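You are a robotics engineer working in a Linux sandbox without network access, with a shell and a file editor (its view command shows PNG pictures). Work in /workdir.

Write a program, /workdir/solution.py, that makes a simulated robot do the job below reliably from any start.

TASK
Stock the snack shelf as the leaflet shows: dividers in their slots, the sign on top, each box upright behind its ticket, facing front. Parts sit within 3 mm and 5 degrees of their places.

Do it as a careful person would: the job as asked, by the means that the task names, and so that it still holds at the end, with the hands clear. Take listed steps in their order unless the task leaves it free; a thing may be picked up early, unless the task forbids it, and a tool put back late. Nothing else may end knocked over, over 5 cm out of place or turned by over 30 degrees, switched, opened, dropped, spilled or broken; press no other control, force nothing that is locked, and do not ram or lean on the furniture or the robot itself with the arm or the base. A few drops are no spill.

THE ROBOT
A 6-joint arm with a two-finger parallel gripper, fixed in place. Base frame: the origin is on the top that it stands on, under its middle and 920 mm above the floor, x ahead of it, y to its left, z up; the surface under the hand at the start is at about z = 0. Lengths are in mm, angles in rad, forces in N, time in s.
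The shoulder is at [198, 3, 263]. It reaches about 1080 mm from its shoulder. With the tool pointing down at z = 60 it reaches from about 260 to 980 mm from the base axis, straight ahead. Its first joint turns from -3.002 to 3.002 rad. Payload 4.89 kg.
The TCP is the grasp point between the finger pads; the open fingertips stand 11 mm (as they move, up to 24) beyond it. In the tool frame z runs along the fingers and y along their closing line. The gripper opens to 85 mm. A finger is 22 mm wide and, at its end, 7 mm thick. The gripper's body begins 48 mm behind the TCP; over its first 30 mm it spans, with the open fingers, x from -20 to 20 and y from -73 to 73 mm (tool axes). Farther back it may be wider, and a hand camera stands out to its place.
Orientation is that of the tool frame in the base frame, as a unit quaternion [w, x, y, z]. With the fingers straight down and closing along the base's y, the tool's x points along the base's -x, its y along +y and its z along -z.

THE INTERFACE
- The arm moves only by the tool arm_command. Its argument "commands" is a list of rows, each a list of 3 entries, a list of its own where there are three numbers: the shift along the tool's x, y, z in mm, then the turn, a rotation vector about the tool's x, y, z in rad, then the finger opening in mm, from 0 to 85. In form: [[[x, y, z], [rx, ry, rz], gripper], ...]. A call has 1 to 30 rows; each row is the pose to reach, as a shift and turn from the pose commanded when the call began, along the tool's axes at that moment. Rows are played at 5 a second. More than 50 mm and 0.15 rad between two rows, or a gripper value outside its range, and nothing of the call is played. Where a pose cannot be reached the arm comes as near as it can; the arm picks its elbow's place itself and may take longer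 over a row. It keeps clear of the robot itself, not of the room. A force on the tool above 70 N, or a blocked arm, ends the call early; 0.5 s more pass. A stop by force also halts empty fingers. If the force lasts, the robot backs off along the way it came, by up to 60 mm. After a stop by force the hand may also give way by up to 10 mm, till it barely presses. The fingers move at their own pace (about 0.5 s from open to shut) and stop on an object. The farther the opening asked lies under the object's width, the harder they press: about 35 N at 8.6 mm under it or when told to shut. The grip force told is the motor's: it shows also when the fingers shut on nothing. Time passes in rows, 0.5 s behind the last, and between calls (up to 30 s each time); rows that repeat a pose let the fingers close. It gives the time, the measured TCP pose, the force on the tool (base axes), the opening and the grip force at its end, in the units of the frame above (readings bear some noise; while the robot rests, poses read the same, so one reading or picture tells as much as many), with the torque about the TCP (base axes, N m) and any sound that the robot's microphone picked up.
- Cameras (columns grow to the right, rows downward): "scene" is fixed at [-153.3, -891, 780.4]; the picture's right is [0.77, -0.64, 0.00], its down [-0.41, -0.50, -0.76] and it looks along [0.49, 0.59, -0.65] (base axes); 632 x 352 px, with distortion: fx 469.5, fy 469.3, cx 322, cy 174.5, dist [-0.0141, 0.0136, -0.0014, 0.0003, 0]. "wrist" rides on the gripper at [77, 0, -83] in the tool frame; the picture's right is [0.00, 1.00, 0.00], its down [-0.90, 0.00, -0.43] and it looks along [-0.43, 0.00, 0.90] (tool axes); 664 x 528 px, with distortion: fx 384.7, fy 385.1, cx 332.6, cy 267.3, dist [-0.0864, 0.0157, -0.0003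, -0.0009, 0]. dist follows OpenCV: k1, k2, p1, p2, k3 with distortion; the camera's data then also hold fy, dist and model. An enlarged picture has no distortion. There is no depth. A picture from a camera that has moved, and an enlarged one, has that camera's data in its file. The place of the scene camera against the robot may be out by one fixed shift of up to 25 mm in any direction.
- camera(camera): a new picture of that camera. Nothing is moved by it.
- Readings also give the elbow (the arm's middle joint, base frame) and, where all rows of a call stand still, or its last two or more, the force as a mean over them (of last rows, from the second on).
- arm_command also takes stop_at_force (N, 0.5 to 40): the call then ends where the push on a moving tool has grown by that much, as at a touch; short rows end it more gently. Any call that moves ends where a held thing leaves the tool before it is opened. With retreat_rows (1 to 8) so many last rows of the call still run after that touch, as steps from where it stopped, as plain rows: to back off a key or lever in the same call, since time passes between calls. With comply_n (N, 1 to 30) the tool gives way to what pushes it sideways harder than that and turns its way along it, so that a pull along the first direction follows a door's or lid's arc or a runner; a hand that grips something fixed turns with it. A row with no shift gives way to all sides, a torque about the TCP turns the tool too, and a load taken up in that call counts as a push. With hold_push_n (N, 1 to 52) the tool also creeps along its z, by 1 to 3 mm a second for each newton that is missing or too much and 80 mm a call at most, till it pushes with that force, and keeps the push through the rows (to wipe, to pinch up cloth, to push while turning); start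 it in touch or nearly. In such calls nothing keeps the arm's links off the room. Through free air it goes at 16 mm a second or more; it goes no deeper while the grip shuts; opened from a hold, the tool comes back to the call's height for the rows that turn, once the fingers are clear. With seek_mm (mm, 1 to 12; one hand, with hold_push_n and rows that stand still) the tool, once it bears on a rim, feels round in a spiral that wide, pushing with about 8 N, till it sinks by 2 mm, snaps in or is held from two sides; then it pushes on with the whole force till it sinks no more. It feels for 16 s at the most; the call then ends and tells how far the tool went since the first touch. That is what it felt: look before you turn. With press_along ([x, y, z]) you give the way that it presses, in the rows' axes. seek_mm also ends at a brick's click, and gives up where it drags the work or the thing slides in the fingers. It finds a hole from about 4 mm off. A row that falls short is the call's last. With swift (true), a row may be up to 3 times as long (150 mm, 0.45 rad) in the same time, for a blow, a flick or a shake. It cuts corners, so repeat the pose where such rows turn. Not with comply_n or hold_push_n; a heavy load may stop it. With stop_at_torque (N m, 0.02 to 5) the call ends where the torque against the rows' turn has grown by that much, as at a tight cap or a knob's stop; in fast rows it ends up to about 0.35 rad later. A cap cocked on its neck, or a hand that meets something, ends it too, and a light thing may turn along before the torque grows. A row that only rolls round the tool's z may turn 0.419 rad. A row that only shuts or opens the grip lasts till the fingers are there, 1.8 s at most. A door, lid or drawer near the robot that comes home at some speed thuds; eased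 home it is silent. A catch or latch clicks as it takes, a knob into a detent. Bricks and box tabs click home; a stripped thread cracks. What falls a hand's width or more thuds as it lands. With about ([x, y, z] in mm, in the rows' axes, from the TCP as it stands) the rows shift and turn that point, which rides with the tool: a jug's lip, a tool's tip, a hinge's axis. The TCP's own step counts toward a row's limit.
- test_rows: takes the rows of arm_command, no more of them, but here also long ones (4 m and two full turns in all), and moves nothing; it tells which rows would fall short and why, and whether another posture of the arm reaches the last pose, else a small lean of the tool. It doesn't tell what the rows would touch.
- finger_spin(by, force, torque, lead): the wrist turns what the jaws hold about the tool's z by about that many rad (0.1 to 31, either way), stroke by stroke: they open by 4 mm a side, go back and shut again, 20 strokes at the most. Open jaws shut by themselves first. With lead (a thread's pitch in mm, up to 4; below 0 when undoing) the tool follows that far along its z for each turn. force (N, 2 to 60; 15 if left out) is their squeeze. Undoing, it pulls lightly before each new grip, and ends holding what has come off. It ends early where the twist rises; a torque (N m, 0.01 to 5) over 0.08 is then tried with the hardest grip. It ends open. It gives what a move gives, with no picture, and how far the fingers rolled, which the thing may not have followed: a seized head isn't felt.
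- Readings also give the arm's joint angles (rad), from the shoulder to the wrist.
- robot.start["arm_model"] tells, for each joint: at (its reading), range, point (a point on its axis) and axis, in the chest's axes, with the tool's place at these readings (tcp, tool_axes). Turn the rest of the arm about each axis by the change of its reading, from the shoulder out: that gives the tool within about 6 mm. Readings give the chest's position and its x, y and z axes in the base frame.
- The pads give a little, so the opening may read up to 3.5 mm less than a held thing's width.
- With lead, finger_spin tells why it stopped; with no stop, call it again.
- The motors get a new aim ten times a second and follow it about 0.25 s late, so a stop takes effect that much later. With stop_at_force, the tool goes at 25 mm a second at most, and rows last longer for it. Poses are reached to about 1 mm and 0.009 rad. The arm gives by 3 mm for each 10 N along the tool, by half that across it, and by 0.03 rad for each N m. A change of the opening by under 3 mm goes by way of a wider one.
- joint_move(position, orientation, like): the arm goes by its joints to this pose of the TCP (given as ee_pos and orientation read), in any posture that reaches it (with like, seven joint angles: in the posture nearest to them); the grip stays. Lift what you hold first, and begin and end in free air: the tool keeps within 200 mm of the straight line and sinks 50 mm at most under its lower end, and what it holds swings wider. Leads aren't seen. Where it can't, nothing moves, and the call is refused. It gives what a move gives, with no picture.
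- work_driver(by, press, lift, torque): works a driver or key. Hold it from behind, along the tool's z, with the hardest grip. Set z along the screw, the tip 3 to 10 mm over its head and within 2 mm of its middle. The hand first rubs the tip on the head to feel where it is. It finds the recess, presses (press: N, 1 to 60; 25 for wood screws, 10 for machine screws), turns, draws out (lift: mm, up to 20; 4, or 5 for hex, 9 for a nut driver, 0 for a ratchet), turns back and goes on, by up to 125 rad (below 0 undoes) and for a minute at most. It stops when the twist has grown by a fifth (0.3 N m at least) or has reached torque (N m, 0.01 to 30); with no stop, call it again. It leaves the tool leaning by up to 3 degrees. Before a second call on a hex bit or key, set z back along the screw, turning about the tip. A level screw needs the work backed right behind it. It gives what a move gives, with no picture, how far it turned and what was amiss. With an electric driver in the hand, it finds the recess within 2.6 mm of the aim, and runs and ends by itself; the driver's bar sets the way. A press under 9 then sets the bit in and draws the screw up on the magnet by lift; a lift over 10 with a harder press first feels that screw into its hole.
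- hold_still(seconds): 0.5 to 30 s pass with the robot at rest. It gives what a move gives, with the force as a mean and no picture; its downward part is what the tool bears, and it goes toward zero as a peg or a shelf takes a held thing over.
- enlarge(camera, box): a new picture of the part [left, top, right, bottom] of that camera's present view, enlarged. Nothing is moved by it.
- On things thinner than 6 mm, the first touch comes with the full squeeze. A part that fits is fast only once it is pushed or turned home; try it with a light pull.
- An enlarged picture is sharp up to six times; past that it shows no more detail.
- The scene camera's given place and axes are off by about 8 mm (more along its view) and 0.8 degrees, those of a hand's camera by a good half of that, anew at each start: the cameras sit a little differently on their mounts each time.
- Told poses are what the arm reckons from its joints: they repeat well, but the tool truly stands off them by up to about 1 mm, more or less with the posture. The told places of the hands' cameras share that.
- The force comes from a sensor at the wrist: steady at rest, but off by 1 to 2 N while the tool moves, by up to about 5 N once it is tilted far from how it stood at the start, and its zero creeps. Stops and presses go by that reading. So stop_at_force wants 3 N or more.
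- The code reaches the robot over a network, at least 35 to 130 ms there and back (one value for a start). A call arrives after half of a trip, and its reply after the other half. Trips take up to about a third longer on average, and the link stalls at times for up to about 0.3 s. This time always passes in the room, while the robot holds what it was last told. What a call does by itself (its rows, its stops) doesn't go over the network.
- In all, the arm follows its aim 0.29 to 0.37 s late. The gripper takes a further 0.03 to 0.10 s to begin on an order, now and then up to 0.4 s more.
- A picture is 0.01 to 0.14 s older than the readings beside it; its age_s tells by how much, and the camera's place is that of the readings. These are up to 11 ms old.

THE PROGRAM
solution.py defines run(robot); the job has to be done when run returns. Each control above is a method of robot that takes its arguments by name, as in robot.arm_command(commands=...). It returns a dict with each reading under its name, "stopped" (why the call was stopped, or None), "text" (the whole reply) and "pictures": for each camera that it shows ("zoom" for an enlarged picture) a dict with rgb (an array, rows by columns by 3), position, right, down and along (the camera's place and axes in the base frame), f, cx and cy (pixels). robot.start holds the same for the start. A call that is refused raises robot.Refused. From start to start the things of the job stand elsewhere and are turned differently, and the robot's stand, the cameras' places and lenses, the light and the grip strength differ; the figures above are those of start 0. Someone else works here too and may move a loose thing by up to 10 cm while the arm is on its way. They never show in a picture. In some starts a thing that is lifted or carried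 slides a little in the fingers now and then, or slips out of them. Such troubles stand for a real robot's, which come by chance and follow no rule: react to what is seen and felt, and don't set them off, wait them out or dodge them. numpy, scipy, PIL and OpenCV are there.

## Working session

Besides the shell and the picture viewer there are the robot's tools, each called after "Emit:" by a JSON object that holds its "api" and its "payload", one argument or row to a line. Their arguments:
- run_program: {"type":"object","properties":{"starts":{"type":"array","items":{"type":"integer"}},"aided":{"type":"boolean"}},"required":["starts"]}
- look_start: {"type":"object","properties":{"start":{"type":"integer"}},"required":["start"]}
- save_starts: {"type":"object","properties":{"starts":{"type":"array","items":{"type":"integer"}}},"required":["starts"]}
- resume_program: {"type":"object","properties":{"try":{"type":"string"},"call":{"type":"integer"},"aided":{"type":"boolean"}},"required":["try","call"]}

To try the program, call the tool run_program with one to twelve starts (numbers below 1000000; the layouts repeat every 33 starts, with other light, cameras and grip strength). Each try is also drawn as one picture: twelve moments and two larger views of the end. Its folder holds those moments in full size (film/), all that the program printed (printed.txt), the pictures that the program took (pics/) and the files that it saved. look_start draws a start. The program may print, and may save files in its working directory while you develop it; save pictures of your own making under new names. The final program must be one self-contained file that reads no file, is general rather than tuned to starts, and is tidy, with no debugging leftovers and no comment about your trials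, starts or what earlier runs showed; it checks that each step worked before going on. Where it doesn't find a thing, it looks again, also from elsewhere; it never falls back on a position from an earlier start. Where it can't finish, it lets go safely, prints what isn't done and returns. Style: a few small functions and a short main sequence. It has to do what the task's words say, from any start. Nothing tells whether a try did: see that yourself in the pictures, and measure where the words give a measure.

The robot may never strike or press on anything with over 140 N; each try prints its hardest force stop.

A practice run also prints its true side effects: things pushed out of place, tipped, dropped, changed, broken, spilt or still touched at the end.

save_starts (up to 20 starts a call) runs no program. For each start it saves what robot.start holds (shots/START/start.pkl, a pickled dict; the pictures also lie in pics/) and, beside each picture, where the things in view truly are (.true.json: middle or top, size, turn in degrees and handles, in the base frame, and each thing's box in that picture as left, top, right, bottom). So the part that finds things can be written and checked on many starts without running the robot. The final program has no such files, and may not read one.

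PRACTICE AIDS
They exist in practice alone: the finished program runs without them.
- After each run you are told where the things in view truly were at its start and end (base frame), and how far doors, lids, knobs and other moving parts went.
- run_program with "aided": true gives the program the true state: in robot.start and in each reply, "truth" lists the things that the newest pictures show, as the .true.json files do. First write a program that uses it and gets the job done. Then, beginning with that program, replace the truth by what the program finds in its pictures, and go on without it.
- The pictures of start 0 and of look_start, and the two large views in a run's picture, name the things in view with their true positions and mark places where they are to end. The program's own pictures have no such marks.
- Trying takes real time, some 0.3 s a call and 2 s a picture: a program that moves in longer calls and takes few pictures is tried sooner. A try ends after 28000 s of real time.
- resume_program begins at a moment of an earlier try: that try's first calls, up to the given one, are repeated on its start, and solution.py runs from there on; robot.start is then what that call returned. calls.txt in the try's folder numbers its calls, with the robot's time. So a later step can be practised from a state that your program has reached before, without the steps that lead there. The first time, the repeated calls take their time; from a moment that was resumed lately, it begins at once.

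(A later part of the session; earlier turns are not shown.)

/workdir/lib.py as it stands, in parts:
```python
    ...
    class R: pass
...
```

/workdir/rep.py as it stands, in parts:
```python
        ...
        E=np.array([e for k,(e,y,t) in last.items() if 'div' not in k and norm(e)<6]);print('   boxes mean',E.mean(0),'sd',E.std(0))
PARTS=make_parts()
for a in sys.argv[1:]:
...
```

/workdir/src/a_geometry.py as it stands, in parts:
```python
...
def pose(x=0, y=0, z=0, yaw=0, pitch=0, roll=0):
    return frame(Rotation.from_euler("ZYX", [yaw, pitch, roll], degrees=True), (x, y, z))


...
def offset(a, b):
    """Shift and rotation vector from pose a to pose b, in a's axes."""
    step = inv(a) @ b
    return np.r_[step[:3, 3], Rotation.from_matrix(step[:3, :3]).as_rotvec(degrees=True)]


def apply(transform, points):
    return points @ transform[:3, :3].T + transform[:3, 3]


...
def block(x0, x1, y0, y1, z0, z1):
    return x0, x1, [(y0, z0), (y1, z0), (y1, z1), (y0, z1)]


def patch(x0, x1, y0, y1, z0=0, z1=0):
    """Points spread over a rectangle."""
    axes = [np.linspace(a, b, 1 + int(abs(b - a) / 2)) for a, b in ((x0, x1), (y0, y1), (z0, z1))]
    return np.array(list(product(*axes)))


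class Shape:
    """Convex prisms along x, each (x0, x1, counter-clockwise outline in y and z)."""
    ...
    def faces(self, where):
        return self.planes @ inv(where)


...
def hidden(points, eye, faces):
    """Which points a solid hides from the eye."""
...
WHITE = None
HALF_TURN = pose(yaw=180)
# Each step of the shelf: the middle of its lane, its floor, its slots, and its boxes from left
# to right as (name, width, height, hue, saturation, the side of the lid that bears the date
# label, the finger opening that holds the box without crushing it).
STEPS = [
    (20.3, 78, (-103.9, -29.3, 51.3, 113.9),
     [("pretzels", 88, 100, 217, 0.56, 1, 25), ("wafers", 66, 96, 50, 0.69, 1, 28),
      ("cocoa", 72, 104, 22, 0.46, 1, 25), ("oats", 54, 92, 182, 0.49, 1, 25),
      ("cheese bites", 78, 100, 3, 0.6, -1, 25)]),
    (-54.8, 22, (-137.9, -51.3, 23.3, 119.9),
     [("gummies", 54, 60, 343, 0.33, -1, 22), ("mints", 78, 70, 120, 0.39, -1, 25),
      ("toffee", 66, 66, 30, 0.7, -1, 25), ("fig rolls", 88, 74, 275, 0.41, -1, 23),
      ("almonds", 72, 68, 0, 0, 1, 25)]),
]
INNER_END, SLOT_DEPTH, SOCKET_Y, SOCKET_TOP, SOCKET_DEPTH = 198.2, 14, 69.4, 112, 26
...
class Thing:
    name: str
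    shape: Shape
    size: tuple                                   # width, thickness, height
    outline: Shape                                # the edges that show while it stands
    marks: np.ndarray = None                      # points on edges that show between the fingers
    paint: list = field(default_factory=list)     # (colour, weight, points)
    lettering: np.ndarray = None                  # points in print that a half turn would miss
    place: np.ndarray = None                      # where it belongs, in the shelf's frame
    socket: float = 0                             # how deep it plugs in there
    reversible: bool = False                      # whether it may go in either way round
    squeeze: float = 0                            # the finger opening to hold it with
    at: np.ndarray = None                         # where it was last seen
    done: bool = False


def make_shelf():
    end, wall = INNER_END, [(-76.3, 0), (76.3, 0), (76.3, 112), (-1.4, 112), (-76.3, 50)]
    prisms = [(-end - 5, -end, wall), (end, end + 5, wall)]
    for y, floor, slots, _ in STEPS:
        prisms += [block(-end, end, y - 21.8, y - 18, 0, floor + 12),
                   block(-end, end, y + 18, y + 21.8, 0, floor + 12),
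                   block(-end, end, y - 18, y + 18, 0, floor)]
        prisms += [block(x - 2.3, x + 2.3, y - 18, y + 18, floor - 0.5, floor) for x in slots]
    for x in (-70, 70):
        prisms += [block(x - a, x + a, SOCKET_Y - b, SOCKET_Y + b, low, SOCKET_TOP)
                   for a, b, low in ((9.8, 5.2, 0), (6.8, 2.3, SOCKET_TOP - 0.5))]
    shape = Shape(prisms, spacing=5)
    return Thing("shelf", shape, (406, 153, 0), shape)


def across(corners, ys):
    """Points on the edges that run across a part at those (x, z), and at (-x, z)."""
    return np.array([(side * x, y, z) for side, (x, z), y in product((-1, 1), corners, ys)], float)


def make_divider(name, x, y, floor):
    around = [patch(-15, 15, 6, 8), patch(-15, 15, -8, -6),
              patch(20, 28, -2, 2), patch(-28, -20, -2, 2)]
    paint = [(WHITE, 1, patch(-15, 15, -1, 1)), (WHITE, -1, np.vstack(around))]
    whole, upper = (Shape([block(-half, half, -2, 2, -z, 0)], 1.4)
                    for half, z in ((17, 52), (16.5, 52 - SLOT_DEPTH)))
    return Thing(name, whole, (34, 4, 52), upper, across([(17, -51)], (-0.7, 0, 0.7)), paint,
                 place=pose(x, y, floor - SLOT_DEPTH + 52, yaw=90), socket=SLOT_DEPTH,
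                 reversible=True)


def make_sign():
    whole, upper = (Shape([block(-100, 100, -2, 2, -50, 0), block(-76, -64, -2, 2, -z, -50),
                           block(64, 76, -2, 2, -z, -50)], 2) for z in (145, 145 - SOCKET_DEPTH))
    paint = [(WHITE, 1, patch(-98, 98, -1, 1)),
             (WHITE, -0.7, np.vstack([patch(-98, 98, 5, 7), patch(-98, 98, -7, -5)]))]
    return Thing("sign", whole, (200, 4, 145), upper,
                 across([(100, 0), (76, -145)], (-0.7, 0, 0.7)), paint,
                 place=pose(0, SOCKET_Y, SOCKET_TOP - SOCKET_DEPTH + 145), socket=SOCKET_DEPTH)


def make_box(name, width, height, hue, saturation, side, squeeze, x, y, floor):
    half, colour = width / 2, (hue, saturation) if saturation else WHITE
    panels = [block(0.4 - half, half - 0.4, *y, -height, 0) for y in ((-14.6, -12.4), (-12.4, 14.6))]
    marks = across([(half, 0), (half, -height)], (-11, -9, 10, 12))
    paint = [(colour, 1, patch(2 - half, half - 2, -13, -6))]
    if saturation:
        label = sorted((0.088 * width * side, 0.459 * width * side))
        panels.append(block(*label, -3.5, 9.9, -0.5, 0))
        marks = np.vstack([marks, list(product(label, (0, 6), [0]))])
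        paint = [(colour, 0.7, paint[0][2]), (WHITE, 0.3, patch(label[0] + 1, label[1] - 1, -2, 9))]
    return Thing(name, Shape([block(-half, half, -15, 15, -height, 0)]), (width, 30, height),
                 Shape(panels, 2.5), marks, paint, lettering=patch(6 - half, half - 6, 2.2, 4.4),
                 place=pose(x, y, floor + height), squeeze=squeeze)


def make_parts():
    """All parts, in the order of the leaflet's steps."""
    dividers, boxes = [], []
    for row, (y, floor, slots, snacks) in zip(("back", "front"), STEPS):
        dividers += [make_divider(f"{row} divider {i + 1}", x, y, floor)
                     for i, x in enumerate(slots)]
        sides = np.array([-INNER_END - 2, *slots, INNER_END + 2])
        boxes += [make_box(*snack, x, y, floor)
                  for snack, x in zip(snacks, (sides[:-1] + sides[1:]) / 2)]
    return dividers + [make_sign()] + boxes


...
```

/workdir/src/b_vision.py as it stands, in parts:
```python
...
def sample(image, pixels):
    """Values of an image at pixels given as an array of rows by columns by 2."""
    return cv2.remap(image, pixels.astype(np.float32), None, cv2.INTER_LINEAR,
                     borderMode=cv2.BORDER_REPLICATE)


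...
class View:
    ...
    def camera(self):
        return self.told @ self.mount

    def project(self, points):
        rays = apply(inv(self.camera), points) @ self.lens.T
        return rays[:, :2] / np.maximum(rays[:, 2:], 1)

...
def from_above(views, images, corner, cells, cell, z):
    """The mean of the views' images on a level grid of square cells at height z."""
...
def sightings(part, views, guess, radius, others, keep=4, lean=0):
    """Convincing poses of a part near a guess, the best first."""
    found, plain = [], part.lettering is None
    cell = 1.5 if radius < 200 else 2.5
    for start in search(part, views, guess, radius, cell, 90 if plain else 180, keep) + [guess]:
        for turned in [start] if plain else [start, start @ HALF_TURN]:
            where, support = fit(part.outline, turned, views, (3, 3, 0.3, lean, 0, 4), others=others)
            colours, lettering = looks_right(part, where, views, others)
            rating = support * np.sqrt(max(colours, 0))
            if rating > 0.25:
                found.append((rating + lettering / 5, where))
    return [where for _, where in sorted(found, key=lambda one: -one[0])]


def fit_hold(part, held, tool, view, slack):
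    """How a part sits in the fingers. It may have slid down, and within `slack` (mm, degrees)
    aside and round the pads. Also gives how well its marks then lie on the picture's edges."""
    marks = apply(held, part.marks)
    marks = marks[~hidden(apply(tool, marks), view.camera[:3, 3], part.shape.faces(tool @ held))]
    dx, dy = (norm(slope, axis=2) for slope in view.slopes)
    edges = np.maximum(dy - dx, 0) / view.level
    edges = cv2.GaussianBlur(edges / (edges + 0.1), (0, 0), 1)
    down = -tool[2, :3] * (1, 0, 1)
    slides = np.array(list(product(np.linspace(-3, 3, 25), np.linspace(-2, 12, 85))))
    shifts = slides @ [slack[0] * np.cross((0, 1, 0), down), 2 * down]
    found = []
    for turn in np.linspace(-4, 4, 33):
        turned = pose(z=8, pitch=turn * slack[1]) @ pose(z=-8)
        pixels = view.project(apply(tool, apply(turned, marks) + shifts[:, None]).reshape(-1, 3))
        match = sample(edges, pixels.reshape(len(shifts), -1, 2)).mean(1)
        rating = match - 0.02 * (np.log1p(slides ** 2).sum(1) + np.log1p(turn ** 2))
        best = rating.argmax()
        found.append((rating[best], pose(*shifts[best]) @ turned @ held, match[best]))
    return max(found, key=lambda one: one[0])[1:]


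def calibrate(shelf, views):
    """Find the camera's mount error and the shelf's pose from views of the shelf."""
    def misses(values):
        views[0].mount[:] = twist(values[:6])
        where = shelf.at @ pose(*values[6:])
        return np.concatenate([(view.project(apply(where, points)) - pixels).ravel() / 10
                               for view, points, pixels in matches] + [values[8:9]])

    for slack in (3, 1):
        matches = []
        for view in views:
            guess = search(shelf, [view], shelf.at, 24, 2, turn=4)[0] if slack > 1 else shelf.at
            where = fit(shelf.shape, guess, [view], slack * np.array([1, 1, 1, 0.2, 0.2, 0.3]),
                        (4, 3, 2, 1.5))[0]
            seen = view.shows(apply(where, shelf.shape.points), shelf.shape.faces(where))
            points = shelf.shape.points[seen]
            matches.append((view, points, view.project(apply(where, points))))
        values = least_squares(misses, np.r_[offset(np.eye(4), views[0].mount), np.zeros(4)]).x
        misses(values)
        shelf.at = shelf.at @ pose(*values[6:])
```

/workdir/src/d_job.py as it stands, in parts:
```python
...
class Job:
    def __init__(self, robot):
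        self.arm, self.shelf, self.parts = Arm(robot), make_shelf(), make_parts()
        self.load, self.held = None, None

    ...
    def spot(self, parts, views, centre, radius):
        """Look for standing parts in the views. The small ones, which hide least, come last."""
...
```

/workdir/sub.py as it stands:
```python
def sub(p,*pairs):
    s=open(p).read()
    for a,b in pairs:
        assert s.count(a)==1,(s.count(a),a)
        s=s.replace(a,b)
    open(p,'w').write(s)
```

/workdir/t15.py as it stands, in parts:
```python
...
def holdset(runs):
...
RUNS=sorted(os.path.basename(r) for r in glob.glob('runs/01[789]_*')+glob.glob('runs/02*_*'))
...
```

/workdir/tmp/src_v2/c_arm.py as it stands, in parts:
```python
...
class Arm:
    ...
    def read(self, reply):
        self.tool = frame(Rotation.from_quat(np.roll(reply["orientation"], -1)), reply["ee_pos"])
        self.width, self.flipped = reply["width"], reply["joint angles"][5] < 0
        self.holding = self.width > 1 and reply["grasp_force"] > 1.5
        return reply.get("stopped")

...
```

```bash
cd /workdir; python3 - <<'E'
from sub import sub
sub('src/a_geometry.py',
("""# label, the finger opening that holds the box without crushing it).""","""# label, how far the fingers may pinch the box without crushing it)."""),
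("""     [("pretzels", 88, 100, 217, 0.56, 1, 25), ("wafers", 66, 96, 50, 0.69, 1, 28),
      ("cocoa", 72, 104, 22, 0.46, 1, 25), ("oats", 54, 92, 182, 0.49, 1, 25),
      ("cheese bites", 78, 100, 3, 0.6, -1, 25)]),""","""     [("pretzels", 88, 100, 217, 0.56, 1, 5), ("wafers", 66, 96, 50, 0.69, 1, 2),
      ("cocoa", 72, 104, 22, 0.46, 1, 5), ("oats", 54, 92, 182, 0.49, 1, 5),
      ("cheese bites", 78, 100, 3, 0.6, -1, 5)]),"""),
("""     [("gummies", 54, 60, 343, 0.33, -1, 22), ("mints", 78, 70, 120, 0.39, -1, 25),
      ("toffee", 66, 66, 30, 0.7, -1, 25), ("fig rolls", 88, 74, 275, 0.41, -1, 23),
      ("almonds", 72, 68, 0, 0, 1, 25)]),""","""     [("gummies", 54, 60, 343, 0.33, -1, 8), ("mints", 78, 70, 120, 0.39, -1, 5),
      ("toffee", 66, 66, 30, 0.7, -1, 5), ("fig rolls", 88, 74, 275, 0.41, -1, 7),
      ("almonds", 72, 68, 0, 0, 1, 5)]),"""),
("    marks: np.ndarray = None                      # points on edges that show between the fingers",
 "    marks: Shape = None                           # the edges that show between the fingers"),
("    squeeze: float = 0                            # the finger opening to hold it with",
 "    pinch: float = 9                              # how far the fingers close in on it\n    depth: float = 0                              # how far they should reach down its sides"),
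('''def across(corners, ys):
    """Points on the edges that run across a part at those (x, z), and at (-x, z)."""
    return np.array([(side * x, y, z) for side, (x, z), y in product((-1, 1), corners, ys)], float)


''',''),
('''    whole, upper = (Shape([block(-half, half, -2, 2, -z, 0)], 1.4)
                    for half, z in ((17, 52), (16.5, 52 - SLOT_DEPTH)))
    return Thing(name, whole, (34, 4, 52), upper, across([(17, -51)], (-0.7, 0, 0.7)), paint,
                 place=pose(x, y, floor - SLOT_DEPTH + 52, yaw=90), socket=SLOT_DEPTH,
                 reversible=True)''','''    whole, upper, marks = (Shape([block(-a, a, -b, b, -z, 0)], 1.4) for a, b, z in
                           ((17, 2, 52), (16.5, 2, 52 - SLOT_DEPTH), (17, 1.4, 51)))
    return Thing(name, whole, (34, 4, 52), upper, marks, paint, socket=SLOT_DEPTH, depth=32,
                 place=pose(x, y, floor - SLOT_DEPTH + 52, yaw=90), reversible=True)'''),
('''    return Thing("sign", whole, (200, 4, 145), upper,
                 across([(100, 0), (76, -145)], (-0.7, 0, 0.7)), paint,
                 place=pose(0, SOCKET_Y, SOCKET_TOP - SOCKET_DEPTH + 145), socket=SOCKET_DEPTH)''',
'''    return Thing("sign", whole, (200, 4, 145), upper, None, paint, socket=SOCKET_DEPTH, depth=46,
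                 place=pose(0, SOCKET_Y, SOCKET_TOP - SOCKET_DEPTH + 145))'''),
('''def make_box(name, width, height, hue, saturation, side, squeeze, x, y, floor):
    half, colour = width / 2, (hue, saturation) if saturation else WHITE
    panels = [block(0.4 - half, half - 0.4, *y, -height, 0) for y in ((-14.6, -12.4), (-12.4, 14.6))]
    marks = across([(half, 0), (half, -height)], (-11, -9, 10, 12))
    paint = [(colour, 1, patch(2 - half, half - 2, -13, -6))]
    if saturation:
        label = sorted((0.088 * width * side, 0.459 * width * side))
        panels.append(block(*label, -3.5, 9.9, -0.5, 0))
        marks = np.vstack([marks, list(product(label, (0, 6), [0]))])
        paint = [(colour, 0.7, paint[0][2]), (WHITE, 0.3, patch(label[0] + 1, label[1] - 1, -2, 9))]
    return Thing(name, Shape([block(-half, half, -15, 15, -height, 0)]), (width, 30, height),
                 Shape(panels, 2.5), marks, paint, lettering=patch(6 - half, half - 6, 2.2, 4.4),
                 place=pose(x, y, floor + height), squeeze=squeeze)''',
'''def make_box(name, width, height, hue, saturation, side, pinch, x, y, floor):
    """On a coloured lid the date label and the fold of the flap show as edges."""
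    half, label = width / 2, sorted((0.088 * width * side, 0.459 * width * side))
    plain = patch(2 - half, half - 2, -13, -6)
    folds, labels, paint = (-14.6, 14.6), [], [(WHITE, 1, plain)]
    if saturation:
        folds, labels = (-14.6, -12.4, 14.6), [block(*label, -3.5, 9.9, -0.5, 0)]
        paint = [((hue, saturation), 0.7, plain),
                 (WHITE, 0.3, patch(label[0] + 1, label[1] - 1, -2, 9))]
    panels = [block(0.4 - half, half - 0.4, a, b, -height, 0) for a, b in zip(folds, folds[1:])]
    whole = [block(-half, half, -15, 15, -height, 0)]
    return Thing(name, Shape(whole), (width, 30, height), Shape(panels + labels, 2.5),
                 Shape(whole + labels, 5), paint, patch(6 - half, half - 6, 2.2, 4.4),
                 place=pose(x, y, floor + height), pinch=pinch, depth=40)'''),
('''def make_parts():
    """All parts, in the order of the leaflet's steps."""
    dividers, boxes = [], []
    for row, (y, floor, slots, snacks) in zip(("back", "front"), STEPS):
        dividers += [make_divider(f"{row} divider {i + 1}", x, y, floor)
                     for i, x in enumerate(slots)]
        sides = np.array([-INNER_END - 2, *slots, INNER_END + 2])
        boxes += [make_box(*snack, x, y, floor)
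                  for snack, x in zip(snacks, (sides[:-1] + sides[1:]) / 2)]
    return dividers + [make_sign()] + boxes''',
'''def make_steps():
    """The parts of each of the leaflet's steps."""
    dividers, boxes = [], []
    for row, (y, floor, slots, snacks) in zip(("back", "front"), TIERS):
        dividers.append([make_divider(f"{row} divider {i + 1}", x, y, floor)
                         for i, x in enumerate(slots)])
        sides = np.array([-INNER_END - 2, *slots, INNER_END + 2])
        boxes.append([make_box(*snack, x, y, floor)
                      for snack, x in zip(snacks, (sides[:-1] + sides[1:]) / 2)])
    return dividers + [[make_sign()]] + boxes'''),
("# Each step of the shelf:","# Each tier of the shelf:"),("STEPS = [","TIERS = ["),("for y, floor, slots, _ in STEPS:","for y, floor, slots, _ in TIERS:"),
)
s=open('src/b_vision.py').read()
a=s.index('def fit_hold');b=s.index('def calibrate')
s=s[:a]+'''def fit_hold(part, held, tool, view, aside, turn):
    """How a part sits in the fingers. It may have slid down, and may lie off by so many mm
    aside and degrees round the pads. Also gives how well its marks then lie on edges."""
    marks = apply(held, part.marks.points[abs(part.marks.ways @ held[1, :3]) > 0.9])
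    marks = marks[~hidden(apply(tool, marks), view.camera[:3, 3],
                          part.marks.faces(tool @ held)[:1])]
    dx, dy = (norm(slope, axis=2) for slope in view.slopes)
    edges = np.maximum(dy - dx, 0) / view.level
    edges = cv2.GaussianBlur(edges / (edges + 0.1), (0, 0), 1)
    if np.ptp(marks[:, 1]) < 5:
        edges -= cv2.blur(edges, (41, 1))       # longer edges belong to the background
    down = -tool[2, :3] * (1, 0, 1)
    slides = np.array(list(product(np.linspace(-3, 3, 25), np.linspace(-3, 18, 127))))
    shifts = slides @ [aside / 3 * np.cross((0, 1, 0), down), 2 * down]
    doubt = slides[:, 0] ** 2 / 2 + np.log1p(slides[:, 1] ** 2)
    found = []
    for angle in np.arange(-turn, turn + 0.1, 0.25):
        turned = pose(z=5, pitch=angle) @ pose(z=-5)
        pixels = view.project(apply(tool, apply(turned, marks) + shifts[:, None]).reshape(-1, 3))
        match = sample(edges, pixels.reshape(len(shifts), -1, 2)).mean(1)
        rating = match - 0.02 * (doubt + np.log1p(angle ** 2))
        best = rating.argmax()
        found.append((rating[best], pose(*shifts[best]) @ turned @ held, match[best]))
    return max(found, key=lambda one: one[0])[1:]


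def clear_spots(views):
    """Places on the table that the views show to be bare, the plainest first."""
    edges = [np.minimum(norm(np.dstack(view.slopes), axis=2) / view.level, 0.2) for view in views]
    clutter = cv2.GaussianBlur(from_above(views, edges, (-800, -800), 320, 5, 0), (0, 0), 11)
    spots = [(pose(yaw=angle) @ pose(radius))[:2, 3]
             for radius, angle in product(range(420, 600, 40), range(-70, 91, 5))]
    return sorted(spots, key=lambda spot: clutter[tuple(((spot[::-1] + 800) / 5).astype(int))])


'''+s[b:]
s=s.replace("found.append((rating + lettering / 5, where))","found.append((rating + lettering / 2, where))")
open('src/b_vision.py','w').write(s)
E
sed -i 's/PARTS=make_parts()/PARTS=sum(make_steps(),[])/' rep.py
sed -i 's/self.arm, self.shelf, self.parts = Arm(robot), make_shelf(), make_parts()/self.arm, self.shelf, self.parts = Arm(robot), make_shelf(), sum(make_steps(), [])/' src/d_job.py
cat > t19.py <<'E'
from t15 import *
H=holdset(RUNS);by={};R={}
for h in H:
    p=h['p']
    if p.marks is None: continue
    T,m=fit_hold(p,h['held'],h['tool'],h['v'],3.6,0);o=offset(h['held'],T)
    k='divider' if 'div' in h['name'] else h['name']
    if h['e'] is not None:
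        e=((o[0]-h['e'][0])*h['sg'],o[2]-h['e'][2]);R.setdefault(k,[]).append(e)
        if abs(e[0])>1.8 or abs(e[1])>3: print(h['run'],h['name'],h['n'],h['e'].round(1),o[[0,2]].round(1),round(m,2))
for k,e in R.items(): print(k,len(e),np.mean(e,0),np.std(e,0))
E
python3 t19.py
```

```text
017_start6 front divider 1 32 [2.5 1.  0.9] [0.6 1.7] 0.38
017_start6 front divider 2 36 [1.9 0.4 0.9] [-0.3  2.3] 0.36
017_start6 front divider 3 40 [ 2.8  0.2 -0. ] [0.6 1. ] 0.31
018_start0 almonds 86 [-0.9 -0.4 -0. ] [-1.5  4. ] 0.44
018_start1 back divider 1 16 [-1.2  0.4 -0.3] [ 1.2 -6.7] 0.24
018_start10 back divider 4 28 [-0.4  0.9  0.6] [ 1.5 -1.3] 0.22
018_start10 front divider 1 32 [-0.8 -0.   0. ] [ 1.2 -0.3] 0.35
018_start10 front divider 2 36 [ 0.4 -0.4 -4.3] [-0.9  4.3] 0.36
018_start10 front divider 3 40 [  0.3   0.5 -17.1] [2.1 3.3] 0.25
018_start13 front divider 4 44 [ 1.6  0.2 -6.1] [-0.3 -1. ] 0.31
018_start25 front divider 1 32 [-0.3 -0.1 -5.7] [  0.4 -10. ] 0.33
018_start25 front divider 4 44 [ -1.4   3.9 -22.3] [0.6 5.7] 0.15
018_start7 gummies 94 [ -0.9   0.4 -12.1] [-2.1 -1. ] 0.22
018_start8 back divider 1 16 [-1.  -0.   0.8] [ 0.9 -4.3] 0.28
divider 64 [-0.02  0.64] [1.06 4.74]
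pretzels 7 [-0.3   0.61] [0.62 0.66]
wafers 8 [-0.36  0.65] [0.62 0.49]
cocoa 8 [-0.56  0.48] [0.41 0.72]
oats 1 [-0.96 -1.94] [0. 0.]
gummies 8 [-0.64  2.01] [0.76 3.55]
mints 5 [-0.82  0.65] [0.44 0.22]
toffee 7 [-0.02  0.42] [0.46 0.6 ]
fig rolls 5 [-0.82  0.6 ] [0.54 0.46]
almonds 6 [0.05 1.1 ] [0.66 1.34]
```

```bash
cd /workdir && ls && wc -l src/* && cat src/a_geometry.py
```

```text
__pycache__
build.sh
data.py
dev.py
fitshelf.py
geo.py
kin.py
lg.sh
lib.py
mk.py
mk2.py
moved.py
pics
rep.py
runs
sheet.py
shots
sim.py
solution.py
src
start0
sub.py
t1.py
t10.py
t11.py
t12.py
t13.py
t14.py
t15.py
t16.py
t17.py
t18.py
t19.py
t2.py
t3.py
t4.py
t5.py
t6.py
t7.py
t8.py
t9.py
tmp
vis.py
  225 src/a_geometry.py
  258 src/b_vision.py
  140 src/c_arm.py
  346 src/d_job.py
  101 src/z_debug.py
 1070 total
"""Stock the snack shelf as its leaflet shows: dividers, sign, back row, front row.

Things are found by fitting their edges to wrist-camera pictures. Poses are 4 x 4 matrices in
mm, angles are in degrees unless said otherwise. A part's own frame lies in the middle of its
top: x along its width, y to its back, z up. The shelf's lies in the middle of its underside.
"""
from dataclasses import dataclass, field
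from functools import cached_property, lru_cache
from heapq import heappop, heappush
from itertools import groupby, islice, product

import cv2
import numpy as np
from numpy.linalg import inv, norm
from scipy.optimize import least_squares
from scipy.spatial.transform import Rotation


# ---------------------------------------------------------------- geometry

def frame(rotation, position):
    result = np.eye(4)
    result[:3, :3], result[:3, 3] = rotation.as_matrix(), position
    return result


def pose(x=0, y=0, z=0, yaw=0, pitch=0, roll=0):
    return frame(Rotation.from_euler("ZYX", [yaw, pitch, roll], degrees=True), (x, y, z))


def twist(six):
    """The pose for a shift and a rotation vector."""
    return frame(Rotation.from_rotvec(six[3:], degrees=True), six[:3])


def offset(a, b):
    """Shift and rotation vector from pose a to pose b, in a's axes."""
    step = inv(a) @ b
    return np.r_[step[:3, 3], Rotation.from_matrix(step[:3, :3]).as_rotvec(degrees=True)]


def apply(transform, points):
    return points @ transform[:3, :3].T + transform[:3, 3]


def heading(transform):
    """How far a pose is turned about the vertical, judged by its y axis."""
    return np.degrees(np.arctan2(-transform[0, 1], transform[1, 1]))


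def bearing(transform):
    """The direction in which a pose lies from the robot."""
    return np.degrees(np.arctan2(transform[1, 3], transform[0, 3]))


def block(x0, x1, y0, y1, z0, z1):
    return x0, x1, [(y0, z0), (y1, z0), (y1, z1), (y0, z1)]


def patch(x0, x1, y0, y1, z0=0, z1=0):
    """Points spread over a rectangle."""
    axes = [np.linspace(a, b, 1 + int(abs(b - a) / 2)) for a, b in ((x0, x1), (y0, y1), (z0, z1))]
    return np.array(list(product(*axes)))


class Shape:
    """Convex prisms along x, each (x0, x1, counter-clockwise outline in y and z)."""

    def __init__(self, prisms, spacing=3.0):
        points, ways, planes, corners = [], [], [], []
        for x0, x1, outline in prisms:
            ends = [np.array([(x, y, z) for y, z in outline], float) for x in (x0, x1)]
            edges = {(*a, *b) for a, b in zip(*ends)}
            edges |= {(*end[i - 1], *end[i]) for end in ends for i in range(len(end))}
            for a, b in (np.reshape(edge, (2, 3)) for edge in sorted(edges)):
                if norm(b - a) > 1:
                    count = int(np.ceil(norm(b - a) / spacing))
                    points += list(a + np.outer((np.arange(count) + 0.5) / count, b - a))
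                    ways += [(b - a) / norm(b - a)] * count
            faces = [(-1, 0, 0, x0), (1, 0, 0, -x1)]
            for a, b in zip(np.roll(ends[0], 1, 0), ends[0]):
                out = np.cross(b - a, (1, 0, 0)) / norm(b - a)
                faces.append((*out, -out @ a))
            planes.append((faces + faces)[:7])
            corners.append(np.vstack(ends))
        self.points, self.ways = np.array(points), np.array(ways)
        self.planes, self.corners = np.array(planes), corners

    def faces(self, where):
        return self.planes @ inv(where)


def distance(points, faces):
    """A lower bound of each point's distance from the solids; below zero inside them."""
    return (faces[..., :3] @ points.T + faces[..., 3:]).max(1).min(0)


def hidden(points, eye, faces):
    """Which points a solid hides from the eye."""
    a = faces[..., :3] @ points.T + faces[..., 3:] + 0.15
    b = faces[..., :3] @ eye[:, None] + faces[..., 3:] + 0.15
    cut = a / (a - b + 1e-12)
    enters = np.where((a > 0) & (b < 0), cut, 0).max(1)
    leaves = np.where((a < 0) & (b > 0), cut, 1).min(1)
    return ((enters < leaves) & ~((a > 0) & (b > 0)).any(1)).any(0)


# ---------------------------------------------------------------- the things

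TRAY_FLOOR = 4
WHITE = None
HALF_TURN = pose(yaw=180)
# Each tier of the shelf: the middle of its lane, its floor, its slots, and its boxes from left
# to right as (name, width, height, hue, saturation, the side of the lid that bears the date
# label, how far the fingers may pinch the box without crushing it).
TIERS = [
    (20.3, 78, (-103.9, -29.3, 51.3, 113.9),
     [("pretzels", 88, 100, 217, 0.56, 1, 5), ("wafers", 66, 96, 50, 0.69, 1, 2),
      ("cocoa", 72, 104, 22, 0.46, 1, 5), ("oats", 54, 92, 182, 0.49, 1, 5),
      ("cheese bites", 78, 100, 3, 0.6, -1, 5)]),
    (-54.8, 22, (-137.9, -51.3, 23.3, 119.9),
     [("gummies", 54, 60, 343, 0.33, -1, 8), ("mints", 78, 70, 120, 0.39, -1, 5),
      ("toffee", 66, 66, 30, 0.7, -1, 5), ("fig rolls", 88, 74, 275, 0.41, -1, 7),
      ("almonds", 72, 68, 0, 0, 1, 5)]),
]
INNER_END, SLOT_DEPTH, SOCKET_Y, SOCKET_TOP, SOCKET_DEPTH = 198.2, 14, 69.4, 112, 26


@dataclass(eq=False)
class Thing:
    name: str
    shape: Shape
    size: tuple                                   # width, thickness, height
    outline: Shape                                # the edges that show while it stands
    marks: Shape = None                           # the edges that show between the fingers
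    paint: list = field(default_factory=list)     # (colour, weight, points)
    lettering: np.ndarray = None                  # points in print that a half turn would miss
    place: np.ndarray = None                      # where it belongs, in the shelf's frame
    socket: float = 0                             # how deep it plugs in there
    reversible: bool = False                      # whether it may go in either way round
    pinch: float = 9                              # how far the fingers close in on it
    depth: float = 0                              # how far they should reach down its sides
    at: np.ndarray = None                         # where it was last seen
    done: bool = False


def make_shelf():
    end, wall = INNER_END, [(-76.3, 0), (76.3, 0), (76.3, 112), (-1.4, 112), (-76.3, 50)]
    prisms = [(-end - 5, -end, wall), (end, end + 5, wall)]
    for y, floor, slots, _ in TIERS:
        prisms += [block(-end, end, y - 21.8, y - 18, 0, floor + 12),
                   block(-end, end, y + 18, y + 21.8, 0, floor + 12),
                   block(-end, end, y - 18, y + 18, 0, floor)]
        prisms += [block(x - 2.3, x + 2.3, y - 18, y + 18, floor - 0.5, floor) for x in slots]
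    for x in (-70, 70):
        prisms += [block(x - a, x + a, SOCKET_Y - b, SOCKET_Y + b, low, SOCKET_TOP)
                   for a, b, low in ((9.8, 5.2, 0), (6.8, 2.3, SOCKET_TOP - 0.5))]
    shape = Shape(prisms, spacing=5)
    return Thing("shelf", shape, (406, 153, 0), shape)


def make_divider(name, x, y, floor):
    around = [patch(-15, 15, 6, 8), patch(-15, 15, -8, -6),
              patch(20, 28, -2, 2), patch(-28, -20, -2, 2)]
    paint = [(WHITE, 1, patch(-15, 15, -1, 1)), (WHITE, -1, np.vstack(around))]
    whole, upper, marks = (Shape([block(-a, a, -b, b, -z, 0)], 1.4) for a, b, z in
                           ((17, 2, 52), (16.5, 2, 52 - SLOT_DEPTH), (17, 1.4, 51)))
    return Thing(name, whole, (34, 4, 52), upper, marks, paint, socket=SLOT_DEPTH, depth=32,
                 place=pose(x, y, floor - SLOT_DEPTH + 52, yaw=90), reversible=True)


def make_sign():
    whole, upper = (Shape([block(-100, 100, -2, 2, -50, 0), block(-76, -64, -2, 2, -z, -50),
                           block(64, 76, -2, 2, -z, -50)], 2) for z in (145, 145 - SOCKET_DEPTH))
    paint = [(WHITE, 1, patch(-98, 98, -1, 1)),
             (WHITE, -0.7, np.vstack([patch(-98, 98, 5, 7), patch(-98, 98, -7, -5)]))]
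    return Thing("sign", whole, (200, 4, 145), upper, None, paint, socket=SOCKET_DEPTH, depth=46,
                 place=pose(0, SOCKET_Y, SOCKET_TOP - SOCKET_DEPTH + 145))


def make_box(name, width, height, hue, saturation, side, pinch, x, y, floor):
    """On a coloured lid the date label and the fold of the flap show as edges."""
    half, label = width / 2, sorted((0.088 * width * side, 0.459 * width * side))
    plain = patch(2 - half, half - 2, -13, -6)
    folds, labels, paint = (-14.6, 14.6), [], [(WHITE, 1, plain)]
    if saturation:
        folds, labels = (-14.6, -12.4, 14.6), [block(*label, -3.5, 9.9, -0.5, 0)]
        paint = [((hue, saturation), 0.7, plain),
                 (WHITE, 0.3, patch(label[0] + 1, label[1] - 1, -2, 9))]
    panels = [block(0.4 - half, half - 0.4, a, b, -height, 0) for a, b in zip(folds, folds[1:])]
    whole = [block(-half, half, -15, 15, -height, 0)]
    return Thing(name, Shape(whole), (width, 30, height), Shape(panels + labels, 2.5),
                 Shape(whole + labels, 5), paint, patch(6 - half, half - 6, 2.2, 4.4),
                 place=pose(x, y, floor + height), pinch=pinch, depth=40)


def make_steps():
    """The parts of each of the leaflet's steps."""
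    dividers, boxes = [], []
    for row, (y, floor, slots, snacks) in zip(("back", "front"), TIERS):
        dividers.append([make_divider(f"{row} divider {i + 1}", x, y, floor)
                         for i, x in enumerate(slots)])
        sides = np.array([-INNER_END - 2, *slots, INNER_END + 2])
        boxes.append([make_box(*snack, x, y, floor)
                      for snack, x in zip(snacks, (sides[:-1] + sides[1:]) / 2)])
    return dividers + [[make_sign()]] + boxes


def fingertip(opening):
    """How far the fingertips stand beyond the TCP."""
    return 24.4 - 13.4 * ((opening - 8) / 77) ** 2


@lru_cache
def hand_shape(opening):
    """Fingers, links and body, then the wrist and the camera, in the tool frame."""
    y, tip, knuckle = opening / 2, fingertip(opening), 62 + 0.13 * opening
    right = [(11, [(y, tip - 38), (y + 7.5, tip - 38), (y + 7.5, tip), (y, tip)]),
             (14, [(y, tip - 56), (y + 31, tip - 51), (y + 7.5, tip - 33), (y, tip - 33)]),
             (20, [(8, -90), (knuckle, -90), (knuckle, -64), (y + 31, tip - 51), (y, tip - 51)])]
    prisms = [(-x, x, side) for x, outline in right
              for side in (outline, [(-a, b) for a, b in outline[::-1]])]
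    prisms += [block(-20, 20, -38, 38, -78, -48), block(-40, 40, -40, 40, -200, -78),
               block(40, 100, -45, 45, -115, -75)]
    return Shape(prisms, spacing=6)
```

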